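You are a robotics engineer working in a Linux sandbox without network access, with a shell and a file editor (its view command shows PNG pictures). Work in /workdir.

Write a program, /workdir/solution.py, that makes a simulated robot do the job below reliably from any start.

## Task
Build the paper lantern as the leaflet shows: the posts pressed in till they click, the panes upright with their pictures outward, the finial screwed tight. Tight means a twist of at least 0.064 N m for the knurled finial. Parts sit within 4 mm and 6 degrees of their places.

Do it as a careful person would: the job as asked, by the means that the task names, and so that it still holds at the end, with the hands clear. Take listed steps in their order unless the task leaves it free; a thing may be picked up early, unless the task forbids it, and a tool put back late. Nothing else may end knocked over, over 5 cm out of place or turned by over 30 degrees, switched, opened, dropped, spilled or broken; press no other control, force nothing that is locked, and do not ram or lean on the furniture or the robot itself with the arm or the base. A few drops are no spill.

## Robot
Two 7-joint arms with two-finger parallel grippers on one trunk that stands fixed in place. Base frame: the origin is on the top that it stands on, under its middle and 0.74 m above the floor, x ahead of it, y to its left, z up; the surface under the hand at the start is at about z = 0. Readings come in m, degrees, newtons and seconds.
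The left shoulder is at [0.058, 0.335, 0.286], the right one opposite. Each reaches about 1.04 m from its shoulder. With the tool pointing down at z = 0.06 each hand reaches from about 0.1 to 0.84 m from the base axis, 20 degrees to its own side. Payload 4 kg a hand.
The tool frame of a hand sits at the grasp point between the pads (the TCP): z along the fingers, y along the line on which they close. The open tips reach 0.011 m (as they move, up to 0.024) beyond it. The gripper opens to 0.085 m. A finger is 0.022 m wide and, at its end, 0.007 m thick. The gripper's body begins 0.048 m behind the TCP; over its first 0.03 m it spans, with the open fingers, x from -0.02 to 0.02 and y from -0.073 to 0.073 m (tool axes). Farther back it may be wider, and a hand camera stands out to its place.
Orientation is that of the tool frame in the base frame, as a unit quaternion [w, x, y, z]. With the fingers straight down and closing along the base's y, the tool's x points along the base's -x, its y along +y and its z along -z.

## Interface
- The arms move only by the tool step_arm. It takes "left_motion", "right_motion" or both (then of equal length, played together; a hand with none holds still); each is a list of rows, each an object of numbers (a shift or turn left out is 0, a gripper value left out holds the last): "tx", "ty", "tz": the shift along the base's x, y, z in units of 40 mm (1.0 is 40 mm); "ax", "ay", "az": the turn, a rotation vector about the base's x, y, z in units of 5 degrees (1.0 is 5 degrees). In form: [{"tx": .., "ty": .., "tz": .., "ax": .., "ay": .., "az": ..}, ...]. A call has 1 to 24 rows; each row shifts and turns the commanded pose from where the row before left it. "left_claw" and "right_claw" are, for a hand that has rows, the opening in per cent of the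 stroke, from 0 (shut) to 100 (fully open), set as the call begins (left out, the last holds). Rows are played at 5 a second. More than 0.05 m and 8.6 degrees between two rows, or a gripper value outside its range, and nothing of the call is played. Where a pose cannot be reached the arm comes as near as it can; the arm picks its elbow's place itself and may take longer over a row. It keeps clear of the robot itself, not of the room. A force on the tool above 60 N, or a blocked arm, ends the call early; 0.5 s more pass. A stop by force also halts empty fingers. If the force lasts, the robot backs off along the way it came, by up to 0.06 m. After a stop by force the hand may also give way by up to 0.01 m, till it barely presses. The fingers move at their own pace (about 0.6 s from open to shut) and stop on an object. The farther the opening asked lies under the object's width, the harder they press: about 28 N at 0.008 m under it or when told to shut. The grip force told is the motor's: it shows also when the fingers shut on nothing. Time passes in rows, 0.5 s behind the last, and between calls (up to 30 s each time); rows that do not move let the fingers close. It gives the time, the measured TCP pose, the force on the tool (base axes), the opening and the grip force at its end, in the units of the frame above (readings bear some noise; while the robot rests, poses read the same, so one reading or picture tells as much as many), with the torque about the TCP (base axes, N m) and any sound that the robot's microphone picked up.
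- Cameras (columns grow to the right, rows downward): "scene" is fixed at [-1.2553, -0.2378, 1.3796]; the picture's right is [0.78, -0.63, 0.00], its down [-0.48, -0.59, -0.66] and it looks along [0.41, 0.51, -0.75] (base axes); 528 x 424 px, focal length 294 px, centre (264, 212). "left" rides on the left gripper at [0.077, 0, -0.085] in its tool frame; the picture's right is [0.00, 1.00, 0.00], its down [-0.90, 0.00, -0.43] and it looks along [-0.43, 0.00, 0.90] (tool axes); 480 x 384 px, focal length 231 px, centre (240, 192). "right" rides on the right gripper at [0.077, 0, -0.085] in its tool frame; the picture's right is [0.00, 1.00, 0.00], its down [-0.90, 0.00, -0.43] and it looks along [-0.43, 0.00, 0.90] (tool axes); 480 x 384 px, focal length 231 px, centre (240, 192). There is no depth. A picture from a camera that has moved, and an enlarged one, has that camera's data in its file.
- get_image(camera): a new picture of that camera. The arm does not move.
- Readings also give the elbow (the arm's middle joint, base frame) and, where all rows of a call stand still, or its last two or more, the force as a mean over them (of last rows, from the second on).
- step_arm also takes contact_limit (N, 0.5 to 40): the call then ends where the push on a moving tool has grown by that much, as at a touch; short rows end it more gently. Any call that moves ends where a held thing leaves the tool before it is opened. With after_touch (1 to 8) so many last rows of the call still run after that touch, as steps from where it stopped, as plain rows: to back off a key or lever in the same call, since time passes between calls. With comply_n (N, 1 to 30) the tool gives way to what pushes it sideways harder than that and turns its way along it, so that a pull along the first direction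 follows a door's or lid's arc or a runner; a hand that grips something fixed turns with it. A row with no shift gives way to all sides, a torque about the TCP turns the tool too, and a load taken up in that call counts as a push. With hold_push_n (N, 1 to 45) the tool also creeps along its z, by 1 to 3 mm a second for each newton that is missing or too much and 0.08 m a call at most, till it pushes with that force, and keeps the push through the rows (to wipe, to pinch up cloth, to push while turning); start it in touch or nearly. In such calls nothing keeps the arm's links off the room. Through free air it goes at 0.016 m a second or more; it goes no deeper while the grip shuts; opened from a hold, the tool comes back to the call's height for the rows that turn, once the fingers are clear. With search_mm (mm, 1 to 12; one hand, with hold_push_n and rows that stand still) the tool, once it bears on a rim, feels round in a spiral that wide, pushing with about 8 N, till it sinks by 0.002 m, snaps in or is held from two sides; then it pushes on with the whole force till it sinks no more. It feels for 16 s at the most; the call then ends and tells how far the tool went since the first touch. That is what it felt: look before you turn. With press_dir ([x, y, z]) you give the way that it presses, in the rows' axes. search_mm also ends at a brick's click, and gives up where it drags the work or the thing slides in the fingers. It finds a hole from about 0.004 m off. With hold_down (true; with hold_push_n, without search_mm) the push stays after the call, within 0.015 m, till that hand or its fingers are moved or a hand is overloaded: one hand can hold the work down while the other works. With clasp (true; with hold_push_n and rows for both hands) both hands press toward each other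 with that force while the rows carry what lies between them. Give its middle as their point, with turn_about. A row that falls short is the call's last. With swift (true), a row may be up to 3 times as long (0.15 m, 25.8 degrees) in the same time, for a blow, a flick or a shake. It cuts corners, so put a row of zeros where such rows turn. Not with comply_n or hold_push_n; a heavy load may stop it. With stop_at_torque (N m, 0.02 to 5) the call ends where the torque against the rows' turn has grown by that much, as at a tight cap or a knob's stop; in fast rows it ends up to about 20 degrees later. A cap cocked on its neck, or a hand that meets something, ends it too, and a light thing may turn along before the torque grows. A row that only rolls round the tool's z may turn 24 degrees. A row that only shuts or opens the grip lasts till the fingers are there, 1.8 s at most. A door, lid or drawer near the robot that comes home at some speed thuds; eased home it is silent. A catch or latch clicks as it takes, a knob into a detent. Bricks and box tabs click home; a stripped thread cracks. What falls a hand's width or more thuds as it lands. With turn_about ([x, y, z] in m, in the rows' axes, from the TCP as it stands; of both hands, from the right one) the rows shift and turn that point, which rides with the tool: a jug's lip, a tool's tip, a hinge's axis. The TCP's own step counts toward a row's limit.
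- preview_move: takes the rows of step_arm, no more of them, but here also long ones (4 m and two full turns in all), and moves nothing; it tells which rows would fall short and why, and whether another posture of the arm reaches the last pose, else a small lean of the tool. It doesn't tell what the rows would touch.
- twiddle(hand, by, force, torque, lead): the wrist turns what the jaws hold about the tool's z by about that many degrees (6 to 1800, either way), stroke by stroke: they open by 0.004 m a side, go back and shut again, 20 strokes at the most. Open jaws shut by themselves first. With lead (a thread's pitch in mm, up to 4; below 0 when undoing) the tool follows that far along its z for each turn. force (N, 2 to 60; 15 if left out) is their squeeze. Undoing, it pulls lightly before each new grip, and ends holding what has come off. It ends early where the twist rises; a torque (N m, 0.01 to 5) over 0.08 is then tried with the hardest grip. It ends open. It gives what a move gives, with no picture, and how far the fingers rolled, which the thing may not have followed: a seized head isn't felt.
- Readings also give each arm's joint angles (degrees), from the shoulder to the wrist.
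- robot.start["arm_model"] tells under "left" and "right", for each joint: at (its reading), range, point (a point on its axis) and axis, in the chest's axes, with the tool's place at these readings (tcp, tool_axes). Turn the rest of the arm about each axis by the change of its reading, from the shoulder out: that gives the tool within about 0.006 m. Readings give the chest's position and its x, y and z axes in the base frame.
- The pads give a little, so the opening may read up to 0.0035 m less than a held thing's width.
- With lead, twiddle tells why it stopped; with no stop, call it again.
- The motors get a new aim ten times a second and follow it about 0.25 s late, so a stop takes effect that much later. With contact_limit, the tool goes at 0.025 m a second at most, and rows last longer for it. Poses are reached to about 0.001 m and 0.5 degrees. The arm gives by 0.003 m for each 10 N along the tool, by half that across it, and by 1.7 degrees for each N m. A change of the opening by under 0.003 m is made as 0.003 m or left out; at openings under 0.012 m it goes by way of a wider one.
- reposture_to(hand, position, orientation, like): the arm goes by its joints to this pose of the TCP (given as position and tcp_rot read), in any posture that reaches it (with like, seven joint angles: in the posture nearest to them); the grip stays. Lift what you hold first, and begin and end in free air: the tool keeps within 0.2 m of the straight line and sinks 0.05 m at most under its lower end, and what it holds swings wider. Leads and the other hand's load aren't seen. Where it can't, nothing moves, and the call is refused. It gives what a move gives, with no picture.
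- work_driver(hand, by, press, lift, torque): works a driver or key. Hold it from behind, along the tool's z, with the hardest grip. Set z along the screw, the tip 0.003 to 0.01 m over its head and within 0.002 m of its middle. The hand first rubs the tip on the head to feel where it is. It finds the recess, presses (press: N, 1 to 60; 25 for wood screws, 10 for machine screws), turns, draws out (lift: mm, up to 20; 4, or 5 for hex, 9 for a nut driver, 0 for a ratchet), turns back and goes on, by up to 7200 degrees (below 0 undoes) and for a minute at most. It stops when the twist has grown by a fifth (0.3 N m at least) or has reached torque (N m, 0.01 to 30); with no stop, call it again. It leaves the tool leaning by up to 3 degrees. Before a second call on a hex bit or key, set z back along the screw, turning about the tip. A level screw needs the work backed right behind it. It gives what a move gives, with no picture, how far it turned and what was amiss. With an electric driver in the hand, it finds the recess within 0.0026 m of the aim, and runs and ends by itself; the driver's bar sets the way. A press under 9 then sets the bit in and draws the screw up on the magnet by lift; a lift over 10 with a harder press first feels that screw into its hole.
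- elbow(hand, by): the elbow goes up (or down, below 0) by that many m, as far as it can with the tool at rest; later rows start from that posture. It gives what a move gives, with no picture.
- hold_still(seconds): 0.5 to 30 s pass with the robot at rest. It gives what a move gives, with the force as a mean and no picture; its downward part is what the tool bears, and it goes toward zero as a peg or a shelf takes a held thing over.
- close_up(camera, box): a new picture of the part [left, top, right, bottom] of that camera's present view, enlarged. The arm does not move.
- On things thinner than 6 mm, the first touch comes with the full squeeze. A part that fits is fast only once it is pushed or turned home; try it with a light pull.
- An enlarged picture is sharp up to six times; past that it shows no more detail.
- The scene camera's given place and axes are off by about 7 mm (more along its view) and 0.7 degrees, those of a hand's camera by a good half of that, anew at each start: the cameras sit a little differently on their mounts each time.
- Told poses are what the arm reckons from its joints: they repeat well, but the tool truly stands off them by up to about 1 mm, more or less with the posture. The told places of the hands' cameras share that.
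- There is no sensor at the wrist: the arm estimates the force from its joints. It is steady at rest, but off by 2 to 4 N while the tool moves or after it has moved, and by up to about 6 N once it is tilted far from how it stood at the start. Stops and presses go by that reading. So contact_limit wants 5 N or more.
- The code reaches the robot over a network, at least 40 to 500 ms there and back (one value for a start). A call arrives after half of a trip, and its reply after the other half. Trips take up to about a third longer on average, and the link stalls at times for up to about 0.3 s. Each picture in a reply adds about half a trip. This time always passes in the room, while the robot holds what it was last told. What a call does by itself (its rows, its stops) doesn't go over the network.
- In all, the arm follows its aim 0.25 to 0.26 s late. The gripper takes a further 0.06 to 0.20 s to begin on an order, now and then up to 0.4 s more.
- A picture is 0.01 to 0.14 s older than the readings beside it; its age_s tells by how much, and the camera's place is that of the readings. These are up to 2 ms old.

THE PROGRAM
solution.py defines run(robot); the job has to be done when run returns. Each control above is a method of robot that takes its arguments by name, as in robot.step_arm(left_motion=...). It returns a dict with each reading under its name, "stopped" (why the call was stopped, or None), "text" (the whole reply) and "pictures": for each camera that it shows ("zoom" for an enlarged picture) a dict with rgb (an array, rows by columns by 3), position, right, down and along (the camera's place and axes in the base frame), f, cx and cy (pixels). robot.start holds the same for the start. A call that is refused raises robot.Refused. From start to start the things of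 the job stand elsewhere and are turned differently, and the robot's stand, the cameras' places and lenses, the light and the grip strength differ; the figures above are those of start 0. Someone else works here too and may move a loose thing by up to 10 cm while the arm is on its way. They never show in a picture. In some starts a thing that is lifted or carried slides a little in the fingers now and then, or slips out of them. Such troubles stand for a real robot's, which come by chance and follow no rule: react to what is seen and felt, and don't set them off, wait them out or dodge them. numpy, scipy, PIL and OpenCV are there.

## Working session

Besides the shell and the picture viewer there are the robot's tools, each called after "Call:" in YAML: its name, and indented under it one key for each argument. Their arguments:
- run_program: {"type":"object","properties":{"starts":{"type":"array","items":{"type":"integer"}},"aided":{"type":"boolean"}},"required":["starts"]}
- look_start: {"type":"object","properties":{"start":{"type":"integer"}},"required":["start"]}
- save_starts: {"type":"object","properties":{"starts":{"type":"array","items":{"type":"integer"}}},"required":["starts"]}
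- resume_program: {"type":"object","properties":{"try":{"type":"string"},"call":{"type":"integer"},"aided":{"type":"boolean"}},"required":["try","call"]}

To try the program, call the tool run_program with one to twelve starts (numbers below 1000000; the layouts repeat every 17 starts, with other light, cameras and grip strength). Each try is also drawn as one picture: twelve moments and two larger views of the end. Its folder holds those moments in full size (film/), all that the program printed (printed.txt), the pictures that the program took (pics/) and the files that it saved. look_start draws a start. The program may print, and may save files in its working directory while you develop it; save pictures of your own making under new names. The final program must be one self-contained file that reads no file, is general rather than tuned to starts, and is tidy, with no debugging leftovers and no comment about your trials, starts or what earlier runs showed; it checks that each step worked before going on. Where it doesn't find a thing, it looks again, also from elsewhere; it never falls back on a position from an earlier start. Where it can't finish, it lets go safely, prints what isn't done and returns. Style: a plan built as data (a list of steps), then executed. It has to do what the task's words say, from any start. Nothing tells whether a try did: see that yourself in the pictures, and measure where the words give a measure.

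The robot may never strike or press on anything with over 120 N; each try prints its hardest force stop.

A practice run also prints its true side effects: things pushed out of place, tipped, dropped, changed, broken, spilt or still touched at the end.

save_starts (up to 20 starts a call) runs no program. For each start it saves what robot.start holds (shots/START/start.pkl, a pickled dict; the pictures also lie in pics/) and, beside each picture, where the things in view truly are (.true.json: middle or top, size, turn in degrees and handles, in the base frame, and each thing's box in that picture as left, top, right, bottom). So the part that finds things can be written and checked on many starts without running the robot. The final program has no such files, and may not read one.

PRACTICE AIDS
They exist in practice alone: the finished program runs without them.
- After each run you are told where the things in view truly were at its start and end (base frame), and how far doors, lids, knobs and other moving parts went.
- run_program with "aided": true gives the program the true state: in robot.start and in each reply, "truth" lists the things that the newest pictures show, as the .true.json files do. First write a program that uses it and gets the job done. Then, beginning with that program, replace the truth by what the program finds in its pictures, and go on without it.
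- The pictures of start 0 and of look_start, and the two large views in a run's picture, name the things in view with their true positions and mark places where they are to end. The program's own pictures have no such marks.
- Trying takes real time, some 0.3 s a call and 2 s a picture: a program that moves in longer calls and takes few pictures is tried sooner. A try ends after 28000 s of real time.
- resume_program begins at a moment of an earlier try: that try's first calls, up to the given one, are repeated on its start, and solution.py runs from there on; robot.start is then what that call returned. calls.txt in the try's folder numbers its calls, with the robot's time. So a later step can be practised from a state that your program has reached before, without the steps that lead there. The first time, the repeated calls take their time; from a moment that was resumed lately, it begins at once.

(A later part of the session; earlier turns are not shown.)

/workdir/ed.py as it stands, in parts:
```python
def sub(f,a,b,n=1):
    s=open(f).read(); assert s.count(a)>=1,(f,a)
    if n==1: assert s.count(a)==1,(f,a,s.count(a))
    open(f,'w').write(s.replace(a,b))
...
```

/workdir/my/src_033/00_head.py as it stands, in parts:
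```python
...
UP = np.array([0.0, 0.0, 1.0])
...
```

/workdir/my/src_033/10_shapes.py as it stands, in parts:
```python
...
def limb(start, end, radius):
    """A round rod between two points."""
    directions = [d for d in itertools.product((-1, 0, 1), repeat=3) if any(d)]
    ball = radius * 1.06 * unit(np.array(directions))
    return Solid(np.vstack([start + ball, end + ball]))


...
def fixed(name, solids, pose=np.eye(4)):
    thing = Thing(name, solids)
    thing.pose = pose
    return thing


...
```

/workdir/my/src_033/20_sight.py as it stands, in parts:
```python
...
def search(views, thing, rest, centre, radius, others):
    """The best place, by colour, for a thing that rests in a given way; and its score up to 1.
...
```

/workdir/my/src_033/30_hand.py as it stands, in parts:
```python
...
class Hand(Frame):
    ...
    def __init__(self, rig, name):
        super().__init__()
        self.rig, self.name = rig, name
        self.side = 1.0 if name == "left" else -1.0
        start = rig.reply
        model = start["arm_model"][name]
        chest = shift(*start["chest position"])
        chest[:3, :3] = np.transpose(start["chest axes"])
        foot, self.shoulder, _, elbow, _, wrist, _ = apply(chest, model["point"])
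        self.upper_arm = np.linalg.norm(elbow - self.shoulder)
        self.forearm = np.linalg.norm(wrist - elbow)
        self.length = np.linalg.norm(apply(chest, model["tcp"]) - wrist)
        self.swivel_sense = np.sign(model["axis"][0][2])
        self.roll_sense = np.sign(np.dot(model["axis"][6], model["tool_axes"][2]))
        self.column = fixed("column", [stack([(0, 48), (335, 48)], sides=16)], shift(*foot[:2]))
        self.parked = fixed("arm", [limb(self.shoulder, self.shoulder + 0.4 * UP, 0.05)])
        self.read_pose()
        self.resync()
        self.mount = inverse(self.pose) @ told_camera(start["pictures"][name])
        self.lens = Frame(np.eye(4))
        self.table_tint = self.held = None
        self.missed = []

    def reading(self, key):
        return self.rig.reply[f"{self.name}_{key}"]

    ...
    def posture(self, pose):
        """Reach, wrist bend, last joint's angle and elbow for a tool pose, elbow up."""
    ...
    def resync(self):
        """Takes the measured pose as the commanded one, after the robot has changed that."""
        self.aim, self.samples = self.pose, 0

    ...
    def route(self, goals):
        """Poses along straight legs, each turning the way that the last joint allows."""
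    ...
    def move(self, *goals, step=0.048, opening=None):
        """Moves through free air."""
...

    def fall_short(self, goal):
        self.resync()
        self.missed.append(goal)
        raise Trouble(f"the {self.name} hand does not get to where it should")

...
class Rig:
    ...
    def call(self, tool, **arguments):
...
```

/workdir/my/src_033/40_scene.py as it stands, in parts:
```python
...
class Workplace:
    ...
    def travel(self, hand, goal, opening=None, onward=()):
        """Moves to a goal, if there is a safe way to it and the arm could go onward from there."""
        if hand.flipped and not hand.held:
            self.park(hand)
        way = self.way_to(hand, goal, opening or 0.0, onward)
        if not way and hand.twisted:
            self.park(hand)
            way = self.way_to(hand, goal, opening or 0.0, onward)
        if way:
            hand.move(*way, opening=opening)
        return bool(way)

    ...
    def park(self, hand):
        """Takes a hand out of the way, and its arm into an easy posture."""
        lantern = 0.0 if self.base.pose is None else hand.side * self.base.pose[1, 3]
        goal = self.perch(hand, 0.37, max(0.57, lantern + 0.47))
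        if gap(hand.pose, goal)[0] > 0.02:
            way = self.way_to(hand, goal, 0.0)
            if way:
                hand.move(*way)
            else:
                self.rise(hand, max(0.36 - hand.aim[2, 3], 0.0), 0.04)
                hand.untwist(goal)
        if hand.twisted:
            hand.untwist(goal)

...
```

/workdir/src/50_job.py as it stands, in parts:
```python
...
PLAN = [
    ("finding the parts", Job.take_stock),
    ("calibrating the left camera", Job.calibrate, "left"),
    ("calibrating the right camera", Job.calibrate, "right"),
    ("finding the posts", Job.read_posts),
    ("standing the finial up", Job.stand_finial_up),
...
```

```bash
cd /workdir; grep -B8 -A3 "leant" runs/031_start242/log.txt | cut -c1-200; echo; grep -B6 -A3 "leant" runs/027_start217/log.txt | cut -c1-200; sed -n 60,118p runs/033_start256/log.txt | grep -v "search\|fit0" | cut -c1-170; grep "^ *13[7-9]\b\|^ *140\b" runs/033_start256/calls.txt | cut -c1-400
```

```text
   search finial (62.6 -121.5 18.2|y54.8 t121.0) 0.79
   fit027 t158 finial 0.42 (57.2 -126.5 -0.1|y0.0 t0.0) | finia[-1.5,-1.9,-0.1,0,0,0] cpu0.1
   fit028 t158 finial 0.94 (52.5 -118.2 11.7|y-55.8 t90.0) | finia[0.7,-0.8,0,0,0,-1.0] cpu0.1
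   fit029 t158 finial 0.40 (64.9 -122.5 18.2|y32.5 t121.0) | finia[-1.3,2.8,0,0,0,-22.2] cpu0.1
  > stand_aside finial t158
   grasp finial left pick (65.4 -137.3 29.1|y-55.8 t150.0) strain 0.00 place (410.0 -502.5 23.1|y-90.0 t120.0) strain 0.46 cpu2.1
      #90 t166.9 step l n19 {'left_claw': 54.1} P[85.0, -165.9, 90.0] F[1.4, -0.8, -0.8] w46.4/0 J81,58,2,61,-13,89,-20 
   fit030 t167 finial 0.90 (52.6 -118.1 11.4|y-56.5 t90.0) | finia[-0.1,0,-0.2,0,0,-0.7] cpu0.1
      #92 t171.2 step l n3  P[77.4, -156.3, 68.6] F[1.4, 0.2, -1.2] w46.4/0 J56,80,-76,62,48,98,-60 the left wrist leant on something, up to 27 N
      #93 t174.2 step l n10 {'contact_limit': 9.0} P[65.6, -136.4, 28.9] F[2.7, -1.2, -1.0] w46.4/0 J54,87,-84,69,57,98,-66 
      #94 t175.3 step l n2  P[65.5, -137.5, 28.9] F[2.2, -0.5, -3.3] w46.4/0 J54,88,-85,69,59,99,-67 
   home_in [-0.3 -1.  -0. ] -> [-0.2  0.1  0. ] ang 0.07

   fit031 t164 finial 0.96 (534.4 -421.8 12.4|y121.4 t90.0) | finia[0.4,-1.0,0.8,0,0,2.1] cpu0.0
      #97 t166.4 step r n4 {'right_claw': 0.0} P[519.6, -397.2, 25.9] F[-2.5, -1.9, -2.6] w23.5/27 J13,51,-9,120,93,51,13 
      #99 t168.1 step r n5  P[519.4, -397.6, 55.6] F[-1.9, -2.3, -2.7] w23.5/28 J12,46,-10,121,89,51,19 
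      #101 t174.2 step r n24  P[357.7, 263.8, 68.1] F[0.0, -0.5, 3.1] w23.2/28 J103,58,43,98,11,4,-67 
      #102 t174.9 step r n1  P[358.2, 263.2, 67.2] F[0.3, -0.1, 3.3] w23.2/28 J103,58,43,98,11,4,-67 
      #103 t180.4 step r n14 {'contact_limit': 10.0} P[358.9, 263.6, 26.9] F[0.1, 0.7, 5.7] w23.2/28 J102,63,42,97,65,2,-124 
      #104 t182.0 step r n4 {'right_claw': 44.7} P[358.1, 263.5, 25.7] F[-0.1, 0.5, 3.7] w38.4/0 J102,63,41,97,65,2,-124 the right forearm leant on something, up to 15 N
      #105 t183.6 step r n5  P[357.8, 263.2, 85.7] F[0.2, -1.8, 3.1] w38.4/0 J94,51,27,97,69,14,-117 
      #107 t188.7 step r n21  P[370.0, -571.1, 419.0] F[-0.6, 1.9, -2.2] w38.4/0 J14,17,72,76,-15,96,-35 
      #108 t192.6 repo r n0 {'hand': 'right', 'position': [0.37, -0.57, 0.42], 'orientation': [-0.0123407149398269, -0.7069990853988242, 0.7069990853988243, -0.0123407149398269], 'like': [-36.38162921
STEP finding the posts t92 call 51
      #53 t97.0 step r n7 {'right_claw': 100.0} P[141.8, -100.0, 216.4] F[0.6, 0.6, -0.6] w85.3/0 J7,28,-103,128,41,71,48 
      #56 t100.8 step r n13 {'right_claw': 100.0} P[232.0, -11.7, 216.1] F[0.2, 0.8, 0.6] w85.3/0 J28,32,-55,98,26,77,-10 
STEP standing the finial up t101 call 57
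      #59 t107.2 step r n24  P[362.9, -547.4, 410.5] F[1.7, 0.2, 0.2] w85.3/0 J-42,8,-9,79,2,92,-50 
      #60 t108.2 step r n2  P[368.9, -569.4, 418.5] F[-0.1, -0.1, 0.8] w85.3/0 J-45,10,-11,75,4,94,-55 
      #62 t111.9 step l n13 {'left_claw': 100.0} P[438.8, 171.7, 119.0] F[-2.1, 1.0, 0.8] w85.3/0 J15,30,-16,108,18,46,-122 
      #65 t115.8 step l n13 {'left_claw': 100.0} P[437.0, 169.1, 118.6] F[-1.2, 1.7, 0.6] w85.3/0 J-8,33,-45,113,37,43,-38 
  > stand_aside finial t116
   TROUBLE t116 no hand can take the finial where it is
  > lay_aside finial t116
   grasp finial left pick (431.4 176.6 30.1|y-133.6 t180.0) strain 0.31 place (387.9 620.0 29.8|y-0.0 t180.0) strain 0.14 cpu0.3
      #68 t128.6 step l n16 {'left_claw': 54.1} P[431.4, 175.9, 100.5] F[-2.5, 1.0, -0.6] w46.4/0 J-20,53,-72,110,57,64,58 
      #70 t130.1 step l n3  P[430.5, 176.5, 75.8] F[-0.4, -1.4, -0.5] w46.4/0 J-19,54,-69,112,60,61,56 
      #71 t132.7 step l n10 {'contact_limit': 9.0} P[430.8, 176.5, 30.7] F[-1.3, -1.0, 0.6] w46.4/0 J-16,58,-63,113,66,56,52 
   home_in [ 0.4  0.4 -0.6] -> [ 0.4  0.4 -0.6] ang 0.25
      #73 t134.8 step l n4 {'left_claw': 0.0} P[431.0, 176.7, 31.1] F[-1.6, -0.7, 0.7] w23.6/35 J-16,58,-63,113,66,56,52 
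      #75 t136.6 step l n5  P[431.3, 176.9, 60.9] F[-3.0, 0.3, -1.9] w23.6/35 J-18,56,-67,112,62,59,55 
      #77 t142.1 step l n23  P[387.3, 619.3, 69.5] F[-2.6, 1.9, 0.2] w23.2/35 J-69,44,-42,106,41,47,5 
      #78 t145.5 step l n14 {'contact_limit': 10.0} P[387.5, 619.7, 29.5] F[-1.6, 0.6, 4.6] w23.2/35 J-67,48,-39,107,45,42,1 
      #79 t147.7 step l n4 {'left_claw': 44.7} P[387.4, 619.5, 29.5] F[-0.9, 0.5, 0.9] w38.0/0 J-67,48,-39,107,45,42,2 
      #80 t149.3 step l n5  P[387.7, 619.8, 78.0] F[-2.0, 0.8, -0.1] w38.0/0 J-70,43,-44,105,39,48,6 
      #82 t151.3 step l n2 {'left_claw': 100.0} P[381.0, 616.3, 118.9] F[-1.1, -1.3, -0.6] w85.3/0 J-78,38,-50,108,36,46,10 
      #85 t155.1 step l n13 {'left_claw': 100.0} P[384.0, 622.7, 119.0] F[-1.4, 0.3, -0.5] w85.3/0 J-51,30,-17,106,19,43,-77 
  > stand_aside finial t155
   grasp finial left pick (367.5 624.1 26.3|y-179.9 t135.0) strain 0.22 place (367.7 -382.9 27.3|y-30.0 t135.0) strain 0.00 cpu1.4
      #87 preview: left : row 6, 7, 10, 11, 12, 13 (row 6: joint 4 at its end; short by 0.117 m and 16.0 degrees; another posture
      #88 preview: left : row 7, 8, 11, 12, 13, 14 (row 7: joint 4 at its end; short by 0.117 m and 16.0 degrees; another posture
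      #89 preview: left : row 9, 10, 13, 14, 15, 16 (row 9: joint 4 at its end; short by 0.117 m and 16.0 degrees; another postur
      #90 preview: left : row 9, 10, 13, 14, 15, 16 (row 9: joint 4, 5 at its end; short by 0.123 m and 17.0 degrees; another pos
      #91 preview: left : row 7, 8, 11, 12, 13, 14 (row 7: joint 4 at its end; short by 0.117 m and 16.0 degrees; another posture
      #92 preview: left : row 8, 9, 12, 13, 14, 15 (row 8: joint 4 at its end; short by 0.117 m and 16.0 degrees; another posture
      #93 preview: left : row 7, 8, 11, 12, 13, 14 (row 7: joint 4 at its end; short by 0.117 m and 16.0 degrees; another posture
      #94 preview: left : row 8, 9, 12, 13, 14, 15 (row 8: joint 4 at its end; short by 0.117 m and 16.0 degrees; another posture
      #95 preview: left : row 9, 10, 13, 14, 15, 16 (row 9: joint 4, 5 at its end; short by 0.123 m and 17.0 degrees; another pos
      #96 preview: left : row 10, 11, 14, 15, 16, 17 (row 10: joint 4, 5 at its end; short by 0.123 m and 17.0 degrees; another p
   grasp finial left pick (367.5 624.1 26.3|y-179.9 t135.0) strain 0.22 place (470.0 -295.7 27.3|y-90.0 t135.0) strain 0.18 cpu1.8
      #98 t162.7 step l n13 {'left_claw': 54.1} P[317.6, 623.7, 75.9] F[0.9, 0.1, -1.3] w46.4/0 J-121,58,-57,134,-36,-2,-60 
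      #100 t164.2 step l n3  P[336.3, 622.6, 57.8] F[-1.1, -1.3, -0.9] w46.4/0 J-118,64,-59,135,-35,-10,-61 
      #101 t166.8 step l n10 {'contact_limit': 9.0} P[368.2, 623.4, 24.9] F[0.1, -0.5, 0.7] w46.4/0 J-113,73,-59,133,-33,-18,-61 
   home_in [-0.   0.5  0.9] -> [-0.   0.5  0.9] ang 0.31
137 225.2 s step_arm
138 228.2 s step_arm
139 229.8 s step_arm
140 230.6 s step_arm
```

View /workdir/runs/033_start256/film.png

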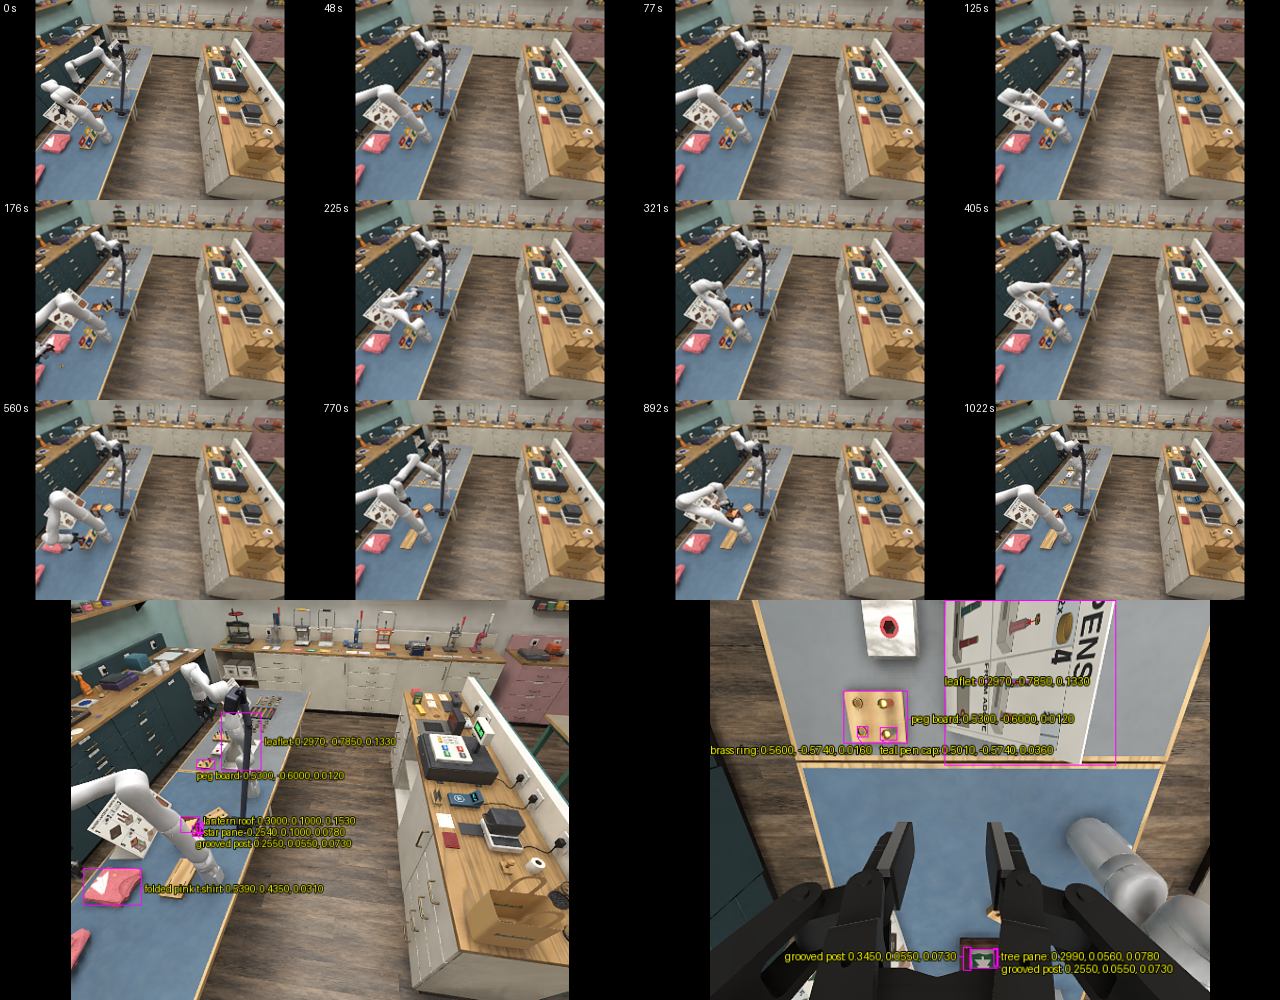

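```bash
cd /workdir; cat > o_post.py <<'E'
import glob,re,sys,collections,numpy as np
C=collections.Counter(); N=0
for f in sorted(sum([glob.glob('runs/%s_start*/log.txt'%r) for r in sys.argv[1:]],[])):
    step=''; ev=collections.OrderedDict(); N+=1
    for l in open(f):
        if l.startswith('STEP'): step=l[5:].split(' t')[0]+' '+l.split()[-4][:6]
        m=re.search(r'#(\d+) \S+ \w+ (\w) .*P\[([^\]]*)\].* J([-\d,]+)',l)
        if m:
            J=[int(x) for x in m[4].split(',')]; P=[float(x) for x in m[3].split(',')]
            if J[5]<12 or J[1]>72 or J[3]<25:
                ev.setdefault(step,[]).append((m[1],m[2],[round(p) for p in P],J))
    for s,e in ev.items():
        C[s.split()[0]]+=1
        w=min(e,key=lambda x:abs(x[3][5])); w2=max(e,key=lambda x:x[3][1])
        print(f.split('/')[1],s,len(e),w,'' if w2 is w or w2[3][1]<=72 else w2)
print(N,C)
E
python3 o_post.py 028 031 033 | cut -c1-210
```

```text
028_start209 standing up 4 ('97', 'l', [450, -394, 27], [30, 87, -72, 58, 74, 32, 7]) 
028_start215 standing up 4 ('77', 'l', [490, -423, 22], [28, 92, -66, 52, 34, 14, 47]) 
028_start218 standing up 12 ('79', 'l', [441, -391, 23], [25, 87, -60, 70, 77, 3, -2]) 
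028_start218 setting in light 6 ('247', 'l', [471, 21, 30], [1, 80, -83, 90, 79, 84, 90]) 
028_start218 spoil finial finial 3 ('519', 'l', [384, 61, 192], [-12, 16, -45, 131, -38, 11, -21]) 
028_start221 standing up 5 ('132', 'l', [542, 435, 23], [-81, 94, -73, 95, 32, 43, 82]) 
028_start222 standing up 6 ('89', 'r', [402, 67, 144], [0, 40, -51, 116, 42, 9, 3]) ('93', 'r', [384, 268, 26], [15, 88, -75, 71, 47, 43, 54])
031_start233 standing up 6 ('127', 'r', [420, 256, 25], [22, 67, -42, 91, 51, 1, 8]) ('98', 'r', [403, 169, 30], [30, 74, -67, 68, 65, 76, 90])
031_start234 standing up 2 ('103', 'r', [358, 258, 26], [19, 76, -54, 78, 13, 31, 74]) 
031_start235 standing up 4 ('80', 'l', [451, -393, 23], [24, 90, -66, 68, 79, 8, 1]) 
031_start237 standing up 4 ('81', 'r', [387, 117, 26], [-4, 82, -69, 92, 40, 36, 62]) 
031_start238 standing up 4 ('77', 'l', [477, 122, 27], [-33, 91, -82, 87, 46, 67, 78]) 
031_start239 standing up 9 ('89', 'l', [465, 262, 27], [-39, 49, -40, 129, -24, -3, -87]) ('117', 'l', [469, -286, 25], [15, 84, -69, 78, 77, 26, 2])
031_start240 standing up 2 ('101', 'r', [441, 156, 26], [2, 72, -56, 101, 90, 10, -16]) 
031_start242 standing up 9 ('102', 'l', [411, -502, 23], [39, 98, -81, 46, 78, 18, 13]) 
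031_start244 standing up 4 ('78', 'l', [450, -433, 25], [28, 98, -81, 58, 84, 18, 8]) 
033_start246 standing up 4 ('111', 'l', [452, -315, 27], [22, 78, -58, 75, 62, 18, 6]) 
033_start247 standing up 4 ('73', 'r', [346, 137, 26], [-1, 82, -70, 97, 48, 32, 51]) 
033_start248 standing up 5 ('67', 'r', [174, 75, 26], [10, 96, -88, 96, 54, 70, 72]) 
033_start249 standing up 4 ('76', 'l', [400, -503, 23], [41, 90, -60, 49, 42, 8, 29]) 
033_start250 standing up 6 ('67', 'r', [400, 96, 75], [-81, -53, -132, 118, 0, -8, -57]) 
033_start252 standing up 4 ('77', 'l', [451, -393, 22], [24, 91, -66, 67, 74, 8, 7]) 
033_start256 standing up 20 ('135', 'l', [448, -363, 63], [22, 79, -55, 75, 159, -1, -90]) ('139', 'l', [447, -361, 28], [40, 98, -48, 3, 167, -80, -84])
033_start257 standing up 4 ('100', 'r', [440, 146, 26], [6, 66, -47, 102, 30, 1, 39]) 
30 Counter({'standing': 22, 'setting': 1, 'spoil': 1})
```

```bash
cd /workdir; cat > e.py <<'E'
from ed import *
sub(A,'''    def fall_short(self, goal):
''','''    def sweep(self, way, opening=None):
        """Moves a long way in stages, and lifts the elbow whenever it sinks toward the table."""
        poses = self.route(way)
        for first in range(0, len(poses), 2):
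            self.move(*poses[first:first + 2], opening=opening)
            height, top = self.reading("elbow")[2], self.posture(self.pose)[3][2]
            if height < min(0.52, top - 0.04):
                with contextlib.suppress(Trouble):
                    self.rig.call("elbow", hand=self.name, by=float(top - height))
                self.resync()

    def fall_short(self, goal):
''')
sub(W,'hand.move(*way, opening=opening)','hand.sweep(way, opening)')
sub(W,'hand.move(*way)','hand.sweep(way)')
sub(A,'''        self.parked = fixed("arm", [limb(self.shoulder, self.shoulder + 0.4 * UP, 0.05)])
''','''        self.parked = fixed("arm", [limb(self.shoulder - 0.06 * UP, self.shoulder + 0.4 * UP, 0.08)])
''')
E
python3 e.py; grep -n -A8 "^def limb" src/10_shapes.py; awk 'length>100' src/*.py; cat > my/x_short.py <<'E'

PLAN[:]=PLAN[:5]+PLAN[-1:]
E
./build.sh my/x_short.py
```

```text
63:def limb(start, end, radius):
64-    """A round rod between two points."""
65-    directions = [d for d in itertools.product((-1, 0, 1), repeat=3) if any(d)]
66-    ball = radius * 1.06 * unit(np.array(directions))
67-    return Solid(np.vstack([start + ball, end + ball]))
68-
69-
70-class Thing(Frame):
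71-    """A rigid thing: its solids, the flat marks on them and after how many degrees it repeats."""
        self.parked = fixed("arm", [limb(self.shoulder - 0.06 * UP, self.shoulder + 0.4 * UP, 0.08)])
2804 solution.py
```

Call:
run_program:
  starts: [256,242,238,239,244,250]
  aided: true

```text
start 256: the program ran to its end; ended at 393 s after 227 calls; force stops 0; side effects: none; picture: runs/034_start256/film.png
truly, at the start (base frame, m): star pane middle [0.268, 0.406, 0.058], turned -90.0 degrees; tree pane middle [0.194, 0.29, 0.058], turned -90.0 degrees; moon pane middle [0.194, 0.406, 0.058], turned -90.0 degrees; house pane middle [0.274, 0.29, 0.058], turned -90.0 degrees; lantern roof middle [0.378, -0.084, 0.029], turned -174.0 degrees; grooved post middle [0.211, -0.047, 0.069], turned -126.0 degrees; grooved post middle [0.26, -0.082, 0.069], turned -126.0 degrees; grooved post middle [0.176, -0.096, 0.069], turned -126.0 degrees; grooved post middle [0.225, -0.131, 0.069], turned -126.0 degrees; knurled finial middle [0.437, 0.182, 0.012], turned 46.0 degrees; leaflet middle [0.604, 0.08, 0.133], turned -90.0 degrees; lantern base middle [0.3, 0.1, 0.013], turned -90.0 degrees; post rack middle [0.218, -0.089, 0.011], turned -126.0 degrees; pane rack middle [0.231, 0.348, 0.011], turned -90.0 degrees; folded pink t-shirt middle [0.539, 0.435, 0.031], turned 91.0 degrees; folded pink t-shirt middle [0.54, 0.444, 0.01], turned 89.0 degrees
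truly, at the end (base frame, m): battery tea light middle [0.242, -0.277, 0.019], turned 176.0 degrees; star pane middle [0.268, 0.406, 0.058], turned -90.0 degrees; tree pane middle [0.194, 0.29, 0.058], turned -90.0 degrees; moon pane middle [0.194, 0.406, 0.058], turned -90.0 degrees; house pane middle [0.274, 0.29, 0.058], turned -90.0 degrees; lantern roof middle [0.378, -0.084, 0.029], turned -174.0 degrees; grooved post middle [0.211, -0.047, 0.069], turned -126.0 degrees; grooved post middle [0.26, -0.082, 0.069], turned -126.0 degrees; grooved post middle [0.176, -0.096, 0.069], turned -126.0 degrees; grooved post middle [0.225, -0.131, 0.069], turned -126.0 degrees; knurled finial middle [0.381, -0.391, 0.016], turned -108.0 degrees; teal pen cap middle [0.501, -0.574, 0.036], turned 90.0 degrees; leaflet middle [0.297, -0.785, 0.133], turned 90.0 degrees; folded pink t-shirt middle [0.539, 0.435, 0.031], turned 91.0 degrees; peg board middle [0.53, -0.6, 0.012], turned 90.0 degrees; brass ring middle [0.56, -0.574, 0.016], turned 90.0 degrees
standing the finial up: the left hand does not get to where it should
The lantern is built.

start 242: the program ran to its end; ended at 240 s after 139 calls; force stops 0; side effects: none; picture: runs/034_start242/film.png
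truly, at the start (base frame, m): battery tea light middle [0.424, -0.031, 0.019], turned 100.0 degrees; star pane middle [0.246, 0.296, 0.058], turned -85.0 degrees; tree pane middle [0.182, 0.174, 0.058], turned -85.0 degrees; moon pane middle [0.172, 0.289, 0.058], turned -85.0 degrees; house pane middle [0.262, 0.181, 0.058], turned -85.0 degrees; lantern roof middle [0.414, -0.256, 0.029], turned -87.0 degrees; grooved post middle [0.239, -0.281, 0.069], turned -83.0 degrees; grooved post middle [0.299, -0.274, 0.069], turned -83.0 degrees; grooved post middle [0.246, -0.34, 0.069], turned -83.0 degrees; grooved post middle [0.306, -0.333, 0.069], turned -83.0 degrees; lantern base middle [0.3, 0.0, 0.013], turned -90.0 degrees; leaflet middle [0.604, -0.02, 0.133], turned -90.0 degrees; post rack middle [0.272, -0.307, 0.011], turned -83.0 degrees; pane rack middle [0.214, 0.235, 0.011], turned -85.0 degrees; folded pink t-shirt middle [0.539, 0.335, 0.031], turned 91.0 degrees
truly, at the end (base frame, m): battery tea light middle [0.424, -0.031, 0.019], turned 100.0 degrees; star pane middle [0.246, 0.296, 0.058], turned -85.0 degrees; tree pane middle [0.182, 0.174, 0.058], turned -85.0 degrees; moon pane middle [0.172, 0.289, 0.058], turned -85.0 degrees; house pane middle [0.262, 0.181, 0.058], turned -85.0 degrees; lantern roof middle [0.414, -0.256, 0.029], turned -87.0 degrees; grooved post middle [0.239, -0.281, 0.069], turned -83.0 degrees; grooved post middle [0.299, -0.274, 0.069], turned -83.0 degrees; grooved post middle [0.246, -0.34, 0.069], turned -83.0 degrees; grooved post middle [0.306, -0.333, 0.069], turned -83.0 degrees; knurled finial middle [0.48, -0.52, 0.016], turned 76.0 degrees; teal pen cap middle [0.501, -0.674, 0.036], turned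 90.0 degrees; pink t-shirt middle [0.528, 0.684, 0.03], its own corners (two of the hem, then the upper outer ends) [[0.563, 0.672, 0.002], [0.554, 0.614, 0.002], [0.573, 0.651, 0.023], [0.494, 0.683, 0.002]], the middle of its top edge [0.496, 0.62, 0.002], 21% lying open
The lantern is built.

start 238: the program ran to its end; ended at 233 s after 134 calls; force stops 0; side effects: none; picture: runs/034_start238/film.png
truly, at the start (base frame, m): battery tea light middle [0.337, 0.007, 0.019], turned 74.0 degrees; star pane middle [0.427, 0.345, 0.058], turned -157.0 degrees; tree pane middle [0.291, 0.368, 0.058], turned -157.0 degrees; moon pane middle [0.398, 0.413, 0.058], turned -157.0 degrees; house pane middle [0.323, 0.294, 0.058], turned -157.0 degrees; lantern roof middle [0.211, -0.069, 0.029], turned -117.0 degrees; grooved post middle [0.075, 0.158, 0.069], turned -120.0 degrees; grooved post middle [0.127, 0.128, 0.069], turned -120.0 degrees; grooved post middle [0.045, 0.106, 0.069], turned -120.0 degrees; grooved post middle [0.097, 0.076, 0.069], turned -120.0 degrees; knurled finial middle [0.209, -0.229, 0.012], turned 171.0 degrees; leaflet middle [0.483, -0.088, 0.133], turned -135.0 degrees; lantern base middle [0.283, 0.141, 0.013], turned -135.0 degrees; pane rack middle [0.359, 0.356, 0.011], turned -157.0 degrees; post rack middle [0.086, 0.117, 0.011], turned -120.0 degrees; folded pink t-shirt middle [0.689, 0.209, 0.031], turned 46.0 degrees
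truly, at the end (base frame, m): battery tea light middle [0.337, 0.007, 0.019], turned 74.0 degrees; star pane middle [0.427, 0.345, 0.058], turned -157.0 degrees; tree pane middle [0.291, 0.368, 0.058], turned -157.0 degrees; moon pane middle [0.398, 0.413, 0.058], turned -157.0 degrees; house pane middle [0.323, 0.294, 0.058], turned -157.0 degrees; lantern roof middle [0.211, -0.069, 0.029], turned -117.0 degrees; grooved post middle [0.075, 0.158, 0.069], turned -120.0 degrees; grooved post middle [0.127, 0.128, 0.069], turned -120.0 degrees; grooved post middle [0.045, 0.106, 0.069], turned -120.0 degrees; grooved post middle [0.097, 0.076, 0.069], turned -120.0 degrees; knurled finial middle [0.46, 0.231, 0.016], turned -106.0 degrees
The lantern is built.

start 239: the program ran to its end; ended at 274 s after 153 calls; force stops 0; side effects: none; picture: runs/034_start239/film.png
truly, at the start (base frame, m): star pane middle [0.268, 0.406, 0.058], turned -90.0 degrees; tree pane middle [0.194, 0.29, 0.058], turned -90.0 degrees; moon pane middle [0.194, 0.406, 0.058], turned -90.0 degrees; house pane middle [0.274, 0.29, 0.058], turned -90.0 degrees; lantern roof middle [0.378, -0.084, 0.029], turned -174.0 degrees; grooved post middle [0.211, -0.047, 0.069], turned -126.0 degrees; grooved post middle [0.259, -0.082, 0.069], turned -126.0 degrees; grooved post middle [0.176, -0.096, 0.069], turned -126.0 degrees; grooved post middle [0.224, -0.131, 0.069], turned -126.0 degrees; knurled finial middle [0.437, 0.181, 0.012], turned 46.0 degrees; folded pink t-shirt middle [0.539, 0.435, 0.031], turned 91.0 degrees; leaflet middle [0.604, 0.08, 0.133], turned -90.0 degrees; folded pink t-shirt middle [0.54, 0.443, 0.01], turned 89.0 degrees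; post rack middle [0.218, -0.089, 0.011], turned -126.0 degrees; lantern base middle [0.3, 0.1, 0.013], turned -90.0 degrees; pane rack middle [0.231, 0.348, 0.011], turned -90.0 degrees
truly, at the end (base frame, m): battery tea light middle [0.242, -0.278, 0.019], turned 176.0 degrees; star pane middle [0.268, 0.406, 0.058], turned -90.0 degrees; tree pane middle [0.194, 0.29, 0.058], turned -90.0 degrees; moon pane middle [0.194, 0.406, 0.058], turned -90.0 degrees; house pane middle [0.274, 0.29, 0.058], turned -90.0 degrees; lantern roof middle [0.378, -0.084, 0.029], turned -174.0 degrees; grooved post middle [0.211, -0.047, 0.069], turned -126.0 degrees; grooved post middle [0.259, -0.082, 0.069], turned -126.0 degrees; grooved post middle [0.176, -0.096, 0.069], turned -126.0 degrees; grooved post middle [0.224, -0.131, 0.069], turned -126.0 degrees; knurled finial middle [0.451, -0.37, 0.016], turned 161.0 degrees; teal pen cap middle [0.501, -0.574, 0.036], turned 90.0 degrees; leaflet middle [0.296, -0.785, 0.133], turned 90.0 degrees; folded pink t-shirt middle [0.539, 0.435, 0.031], turned 91.0 degrees; peg board middle [0.53, -0.6, 0.012], turned 90.0 degrees; brass ring middle [0.56, -0.574, 0.016], turned 90.0 degrees
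The lantern is built.

start 244: the program ran to its end; ended at 249 s after 117 calls; force stops 0; side effects: none; picture: runs/034_start244/film.png
truly, at the start (base frame, m): battery tea light middle [0.181, -0.292, 0.019], turned 179.0 degrees; star pane middle [0.288, 0.358, 0.058], turned -98.0 degrees; tree pane middle [0.198, 0.253, 0.058], turned -98.0 degrees; moon pane middle [0.214, 0.368, 0.058], turned -98.0 degrees; house pane middle [0.277, 0.242, 0.058], turned -98.0 degrees; lantern roof middle [0.35, -0.175, 0.029], turned -80.0 degrees; grooved post middle [0.059, -0.129, 0.069], turned -73.0 degrees; grooved post middle [0.116, -0.111, 0.069], turned -73.0 degrees; grooved post middle [0.077, -0.186, 0.069], turned -73.0 degrees; knurled finial middle [0.366, 0.077, 0.012], turned -53.0 degrees; leaflet middle [0.554, 0.03, 0.133], turned -90.0 degrees; lantern base middle [0.25, 0.05, 0.013], turned -90.0 degrees; folded pink t-shirt middle [0.489, 0.385, 0.031], turned 91.0 degrees; pane rack middle [0.243, 0.306, 0.011], turned -98.0 degrees; folded pink t-shirt middle [0.49, 0.393, 0.01], turned 89.0 degrees
truly, at the end (base frame, m): battery tea light middle [0.181, -0.292, 0.019], turned 179.0 degrees; star pane middle [0.288, 0.358, 0.058], turned -98.0 degrees; tree pane middle [0.198, 0.253, 0.058], turned -98.0 degrees; moon pane middle [0.214, 0.368, 0.058], turned -98.0 degrees; house pane middle [0.277, 0.242, 0.058], turned -98.0 degrees; lantern roof middle [0.35, -0.175, 0.029], turned -80.0 degrees; grooved post middle [0.059, -0.129, 0.069], turned -73.0 degrees; grooved post middle [0.116, -0.111, 0.069], turned -73.0 degrees; grooved post middle [0.077, -0.186, 0.069], turned -73.0 degrees; grooved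 post middle [0.134, -0.168, 0.069], turned -73.0 degrees; knurled finial middle [0.451, -0.449, 0.016], turned 93.0 degrees; teal pen cap middle [0.451, -0.624, 0.036], turned 90.0 degrees; brass ring middle [0.51, -0.624, 0.016], turned 90.0 degrees; peg board middle [0.48, -0.65, 0.012], turned 90.0 degrees; pink t-shirt middle [0.479, 0.733, 0.03], its own corners (two of the hem, then the upper outer ends) [[0.514, 0.722, 0.002], [0.504, 0.664, 0.002], [0.523, 0.701, 0.023], [0.444, 0.733, 0.002]], the middle of its top edge [0.446, 0.67, 0.002], 21% lying open; leaflet middle [0.246, -0.835, 0.133], turned 90.0 degrees
The lantern is built.

start 250: the program ran to its end; ended at 177 s after 107 calls; force stops 0; side effects: none; picture: runs/034_start250/film.png
truly, at the start (base frame, m): battery tea light middle [0.175, 0.151, 0.019], turned 156.0 degrees; star pane middle [0.326, 0.373, 0.058], turned -94.0 degrees; tree pane middle [0.244, 0.262, 0.058], turned -94.0 degrees; moon pane middle [0.251, 0.378, 0.058], turned -94.0 degrees; house pane middle [0.324, 0.256, 0.058], turned -94.0 degrees; lantern roof middle [0.402, -0.109, 0.029], turned -88.0 degrees; grooved post middle [0.123, -0.08, 0.069], turned -62.0 degrees; grooved post middle [0.176, -0.052, 0.069], turned -62.0 degrees; grooved post middle [0.151, -0.133, 0.069], turned -62.0 degrees; grooved post middle [0.204, -0.105, 0.069], turned -62.0 degrees; knurled finial middle [0.459, 0.114, 0.012], turned -163.0 degrees; folded pink t-shirt middle [0.539, 0.435, 0.031], turned 91.0 degrees; folded pink t-shirt middle [0.54, 0.443, 0.01], turned 89.0 degrees; pink t-shirt middle [0.529, 0.783, 0.03], its own corners (two of the hem, then the upper outer ends) [[0.564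, 0.772, 0.002], [0.554, 0.714, 0.002], [0.573, 0.751, 0.023], [0.494, 0.783, 0.002]], the middle of its top edge [0.496, 0.72, 0.002], 21% lying open; leaflet middle [0.604, 0.08, 0.133], turned -90.0 degrees; lantern base middle [0.3, 0.1, 0.013], turned -90.0 degrees
truly, at the end (base frame, m): battery tea light middle [0.175, 0.151, 0.019], turned 156.0 degrees; star pane middle [0.326, 0.373, 0.058], turned -94.0 degrees; tree pane middle [0.244, 0.262, 0.058], turned -94.0 degrees; moon pane middle [0.251, 0.378, 0.058], turned -94.0 degrees; house pane middle [0.324, 0.256, 0.058], turned -94.0 degrees; lantern roof middle [0.402, -0.109, 0.029], turned -88.0 degrees; grooved post middle [0.123, -0.08, 0.069], turned -62.0 degrees; grooved post middle [0.176, -0.052, 0.069], turned -62.0 degrees; grooved post middle [0.151, -0.133, 0.069], turned -62.0 degrees; grooved post middle [0.204, -0.105, 0.069], turned -62.0 degrees; knurled finial middle [0.38, -0.4, 0.016], turned 56.0 degrees; teal pen cap middle [0.501, -0.574, 0.036], turned 90.0 degrees; leaflet middle [0.296, -0.785, 0.133], turned 90.0 degrees; folded pink t-shirt middle [0.539, 0.435, 0.031], turned 91.0 degrees; peg board middle [0.53, -0.6, 0.012], turned 90.0 degrees; brass ring middle [0.56, -0.574, 0.016], turned 90.0 degrees
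The lantern is built.
```

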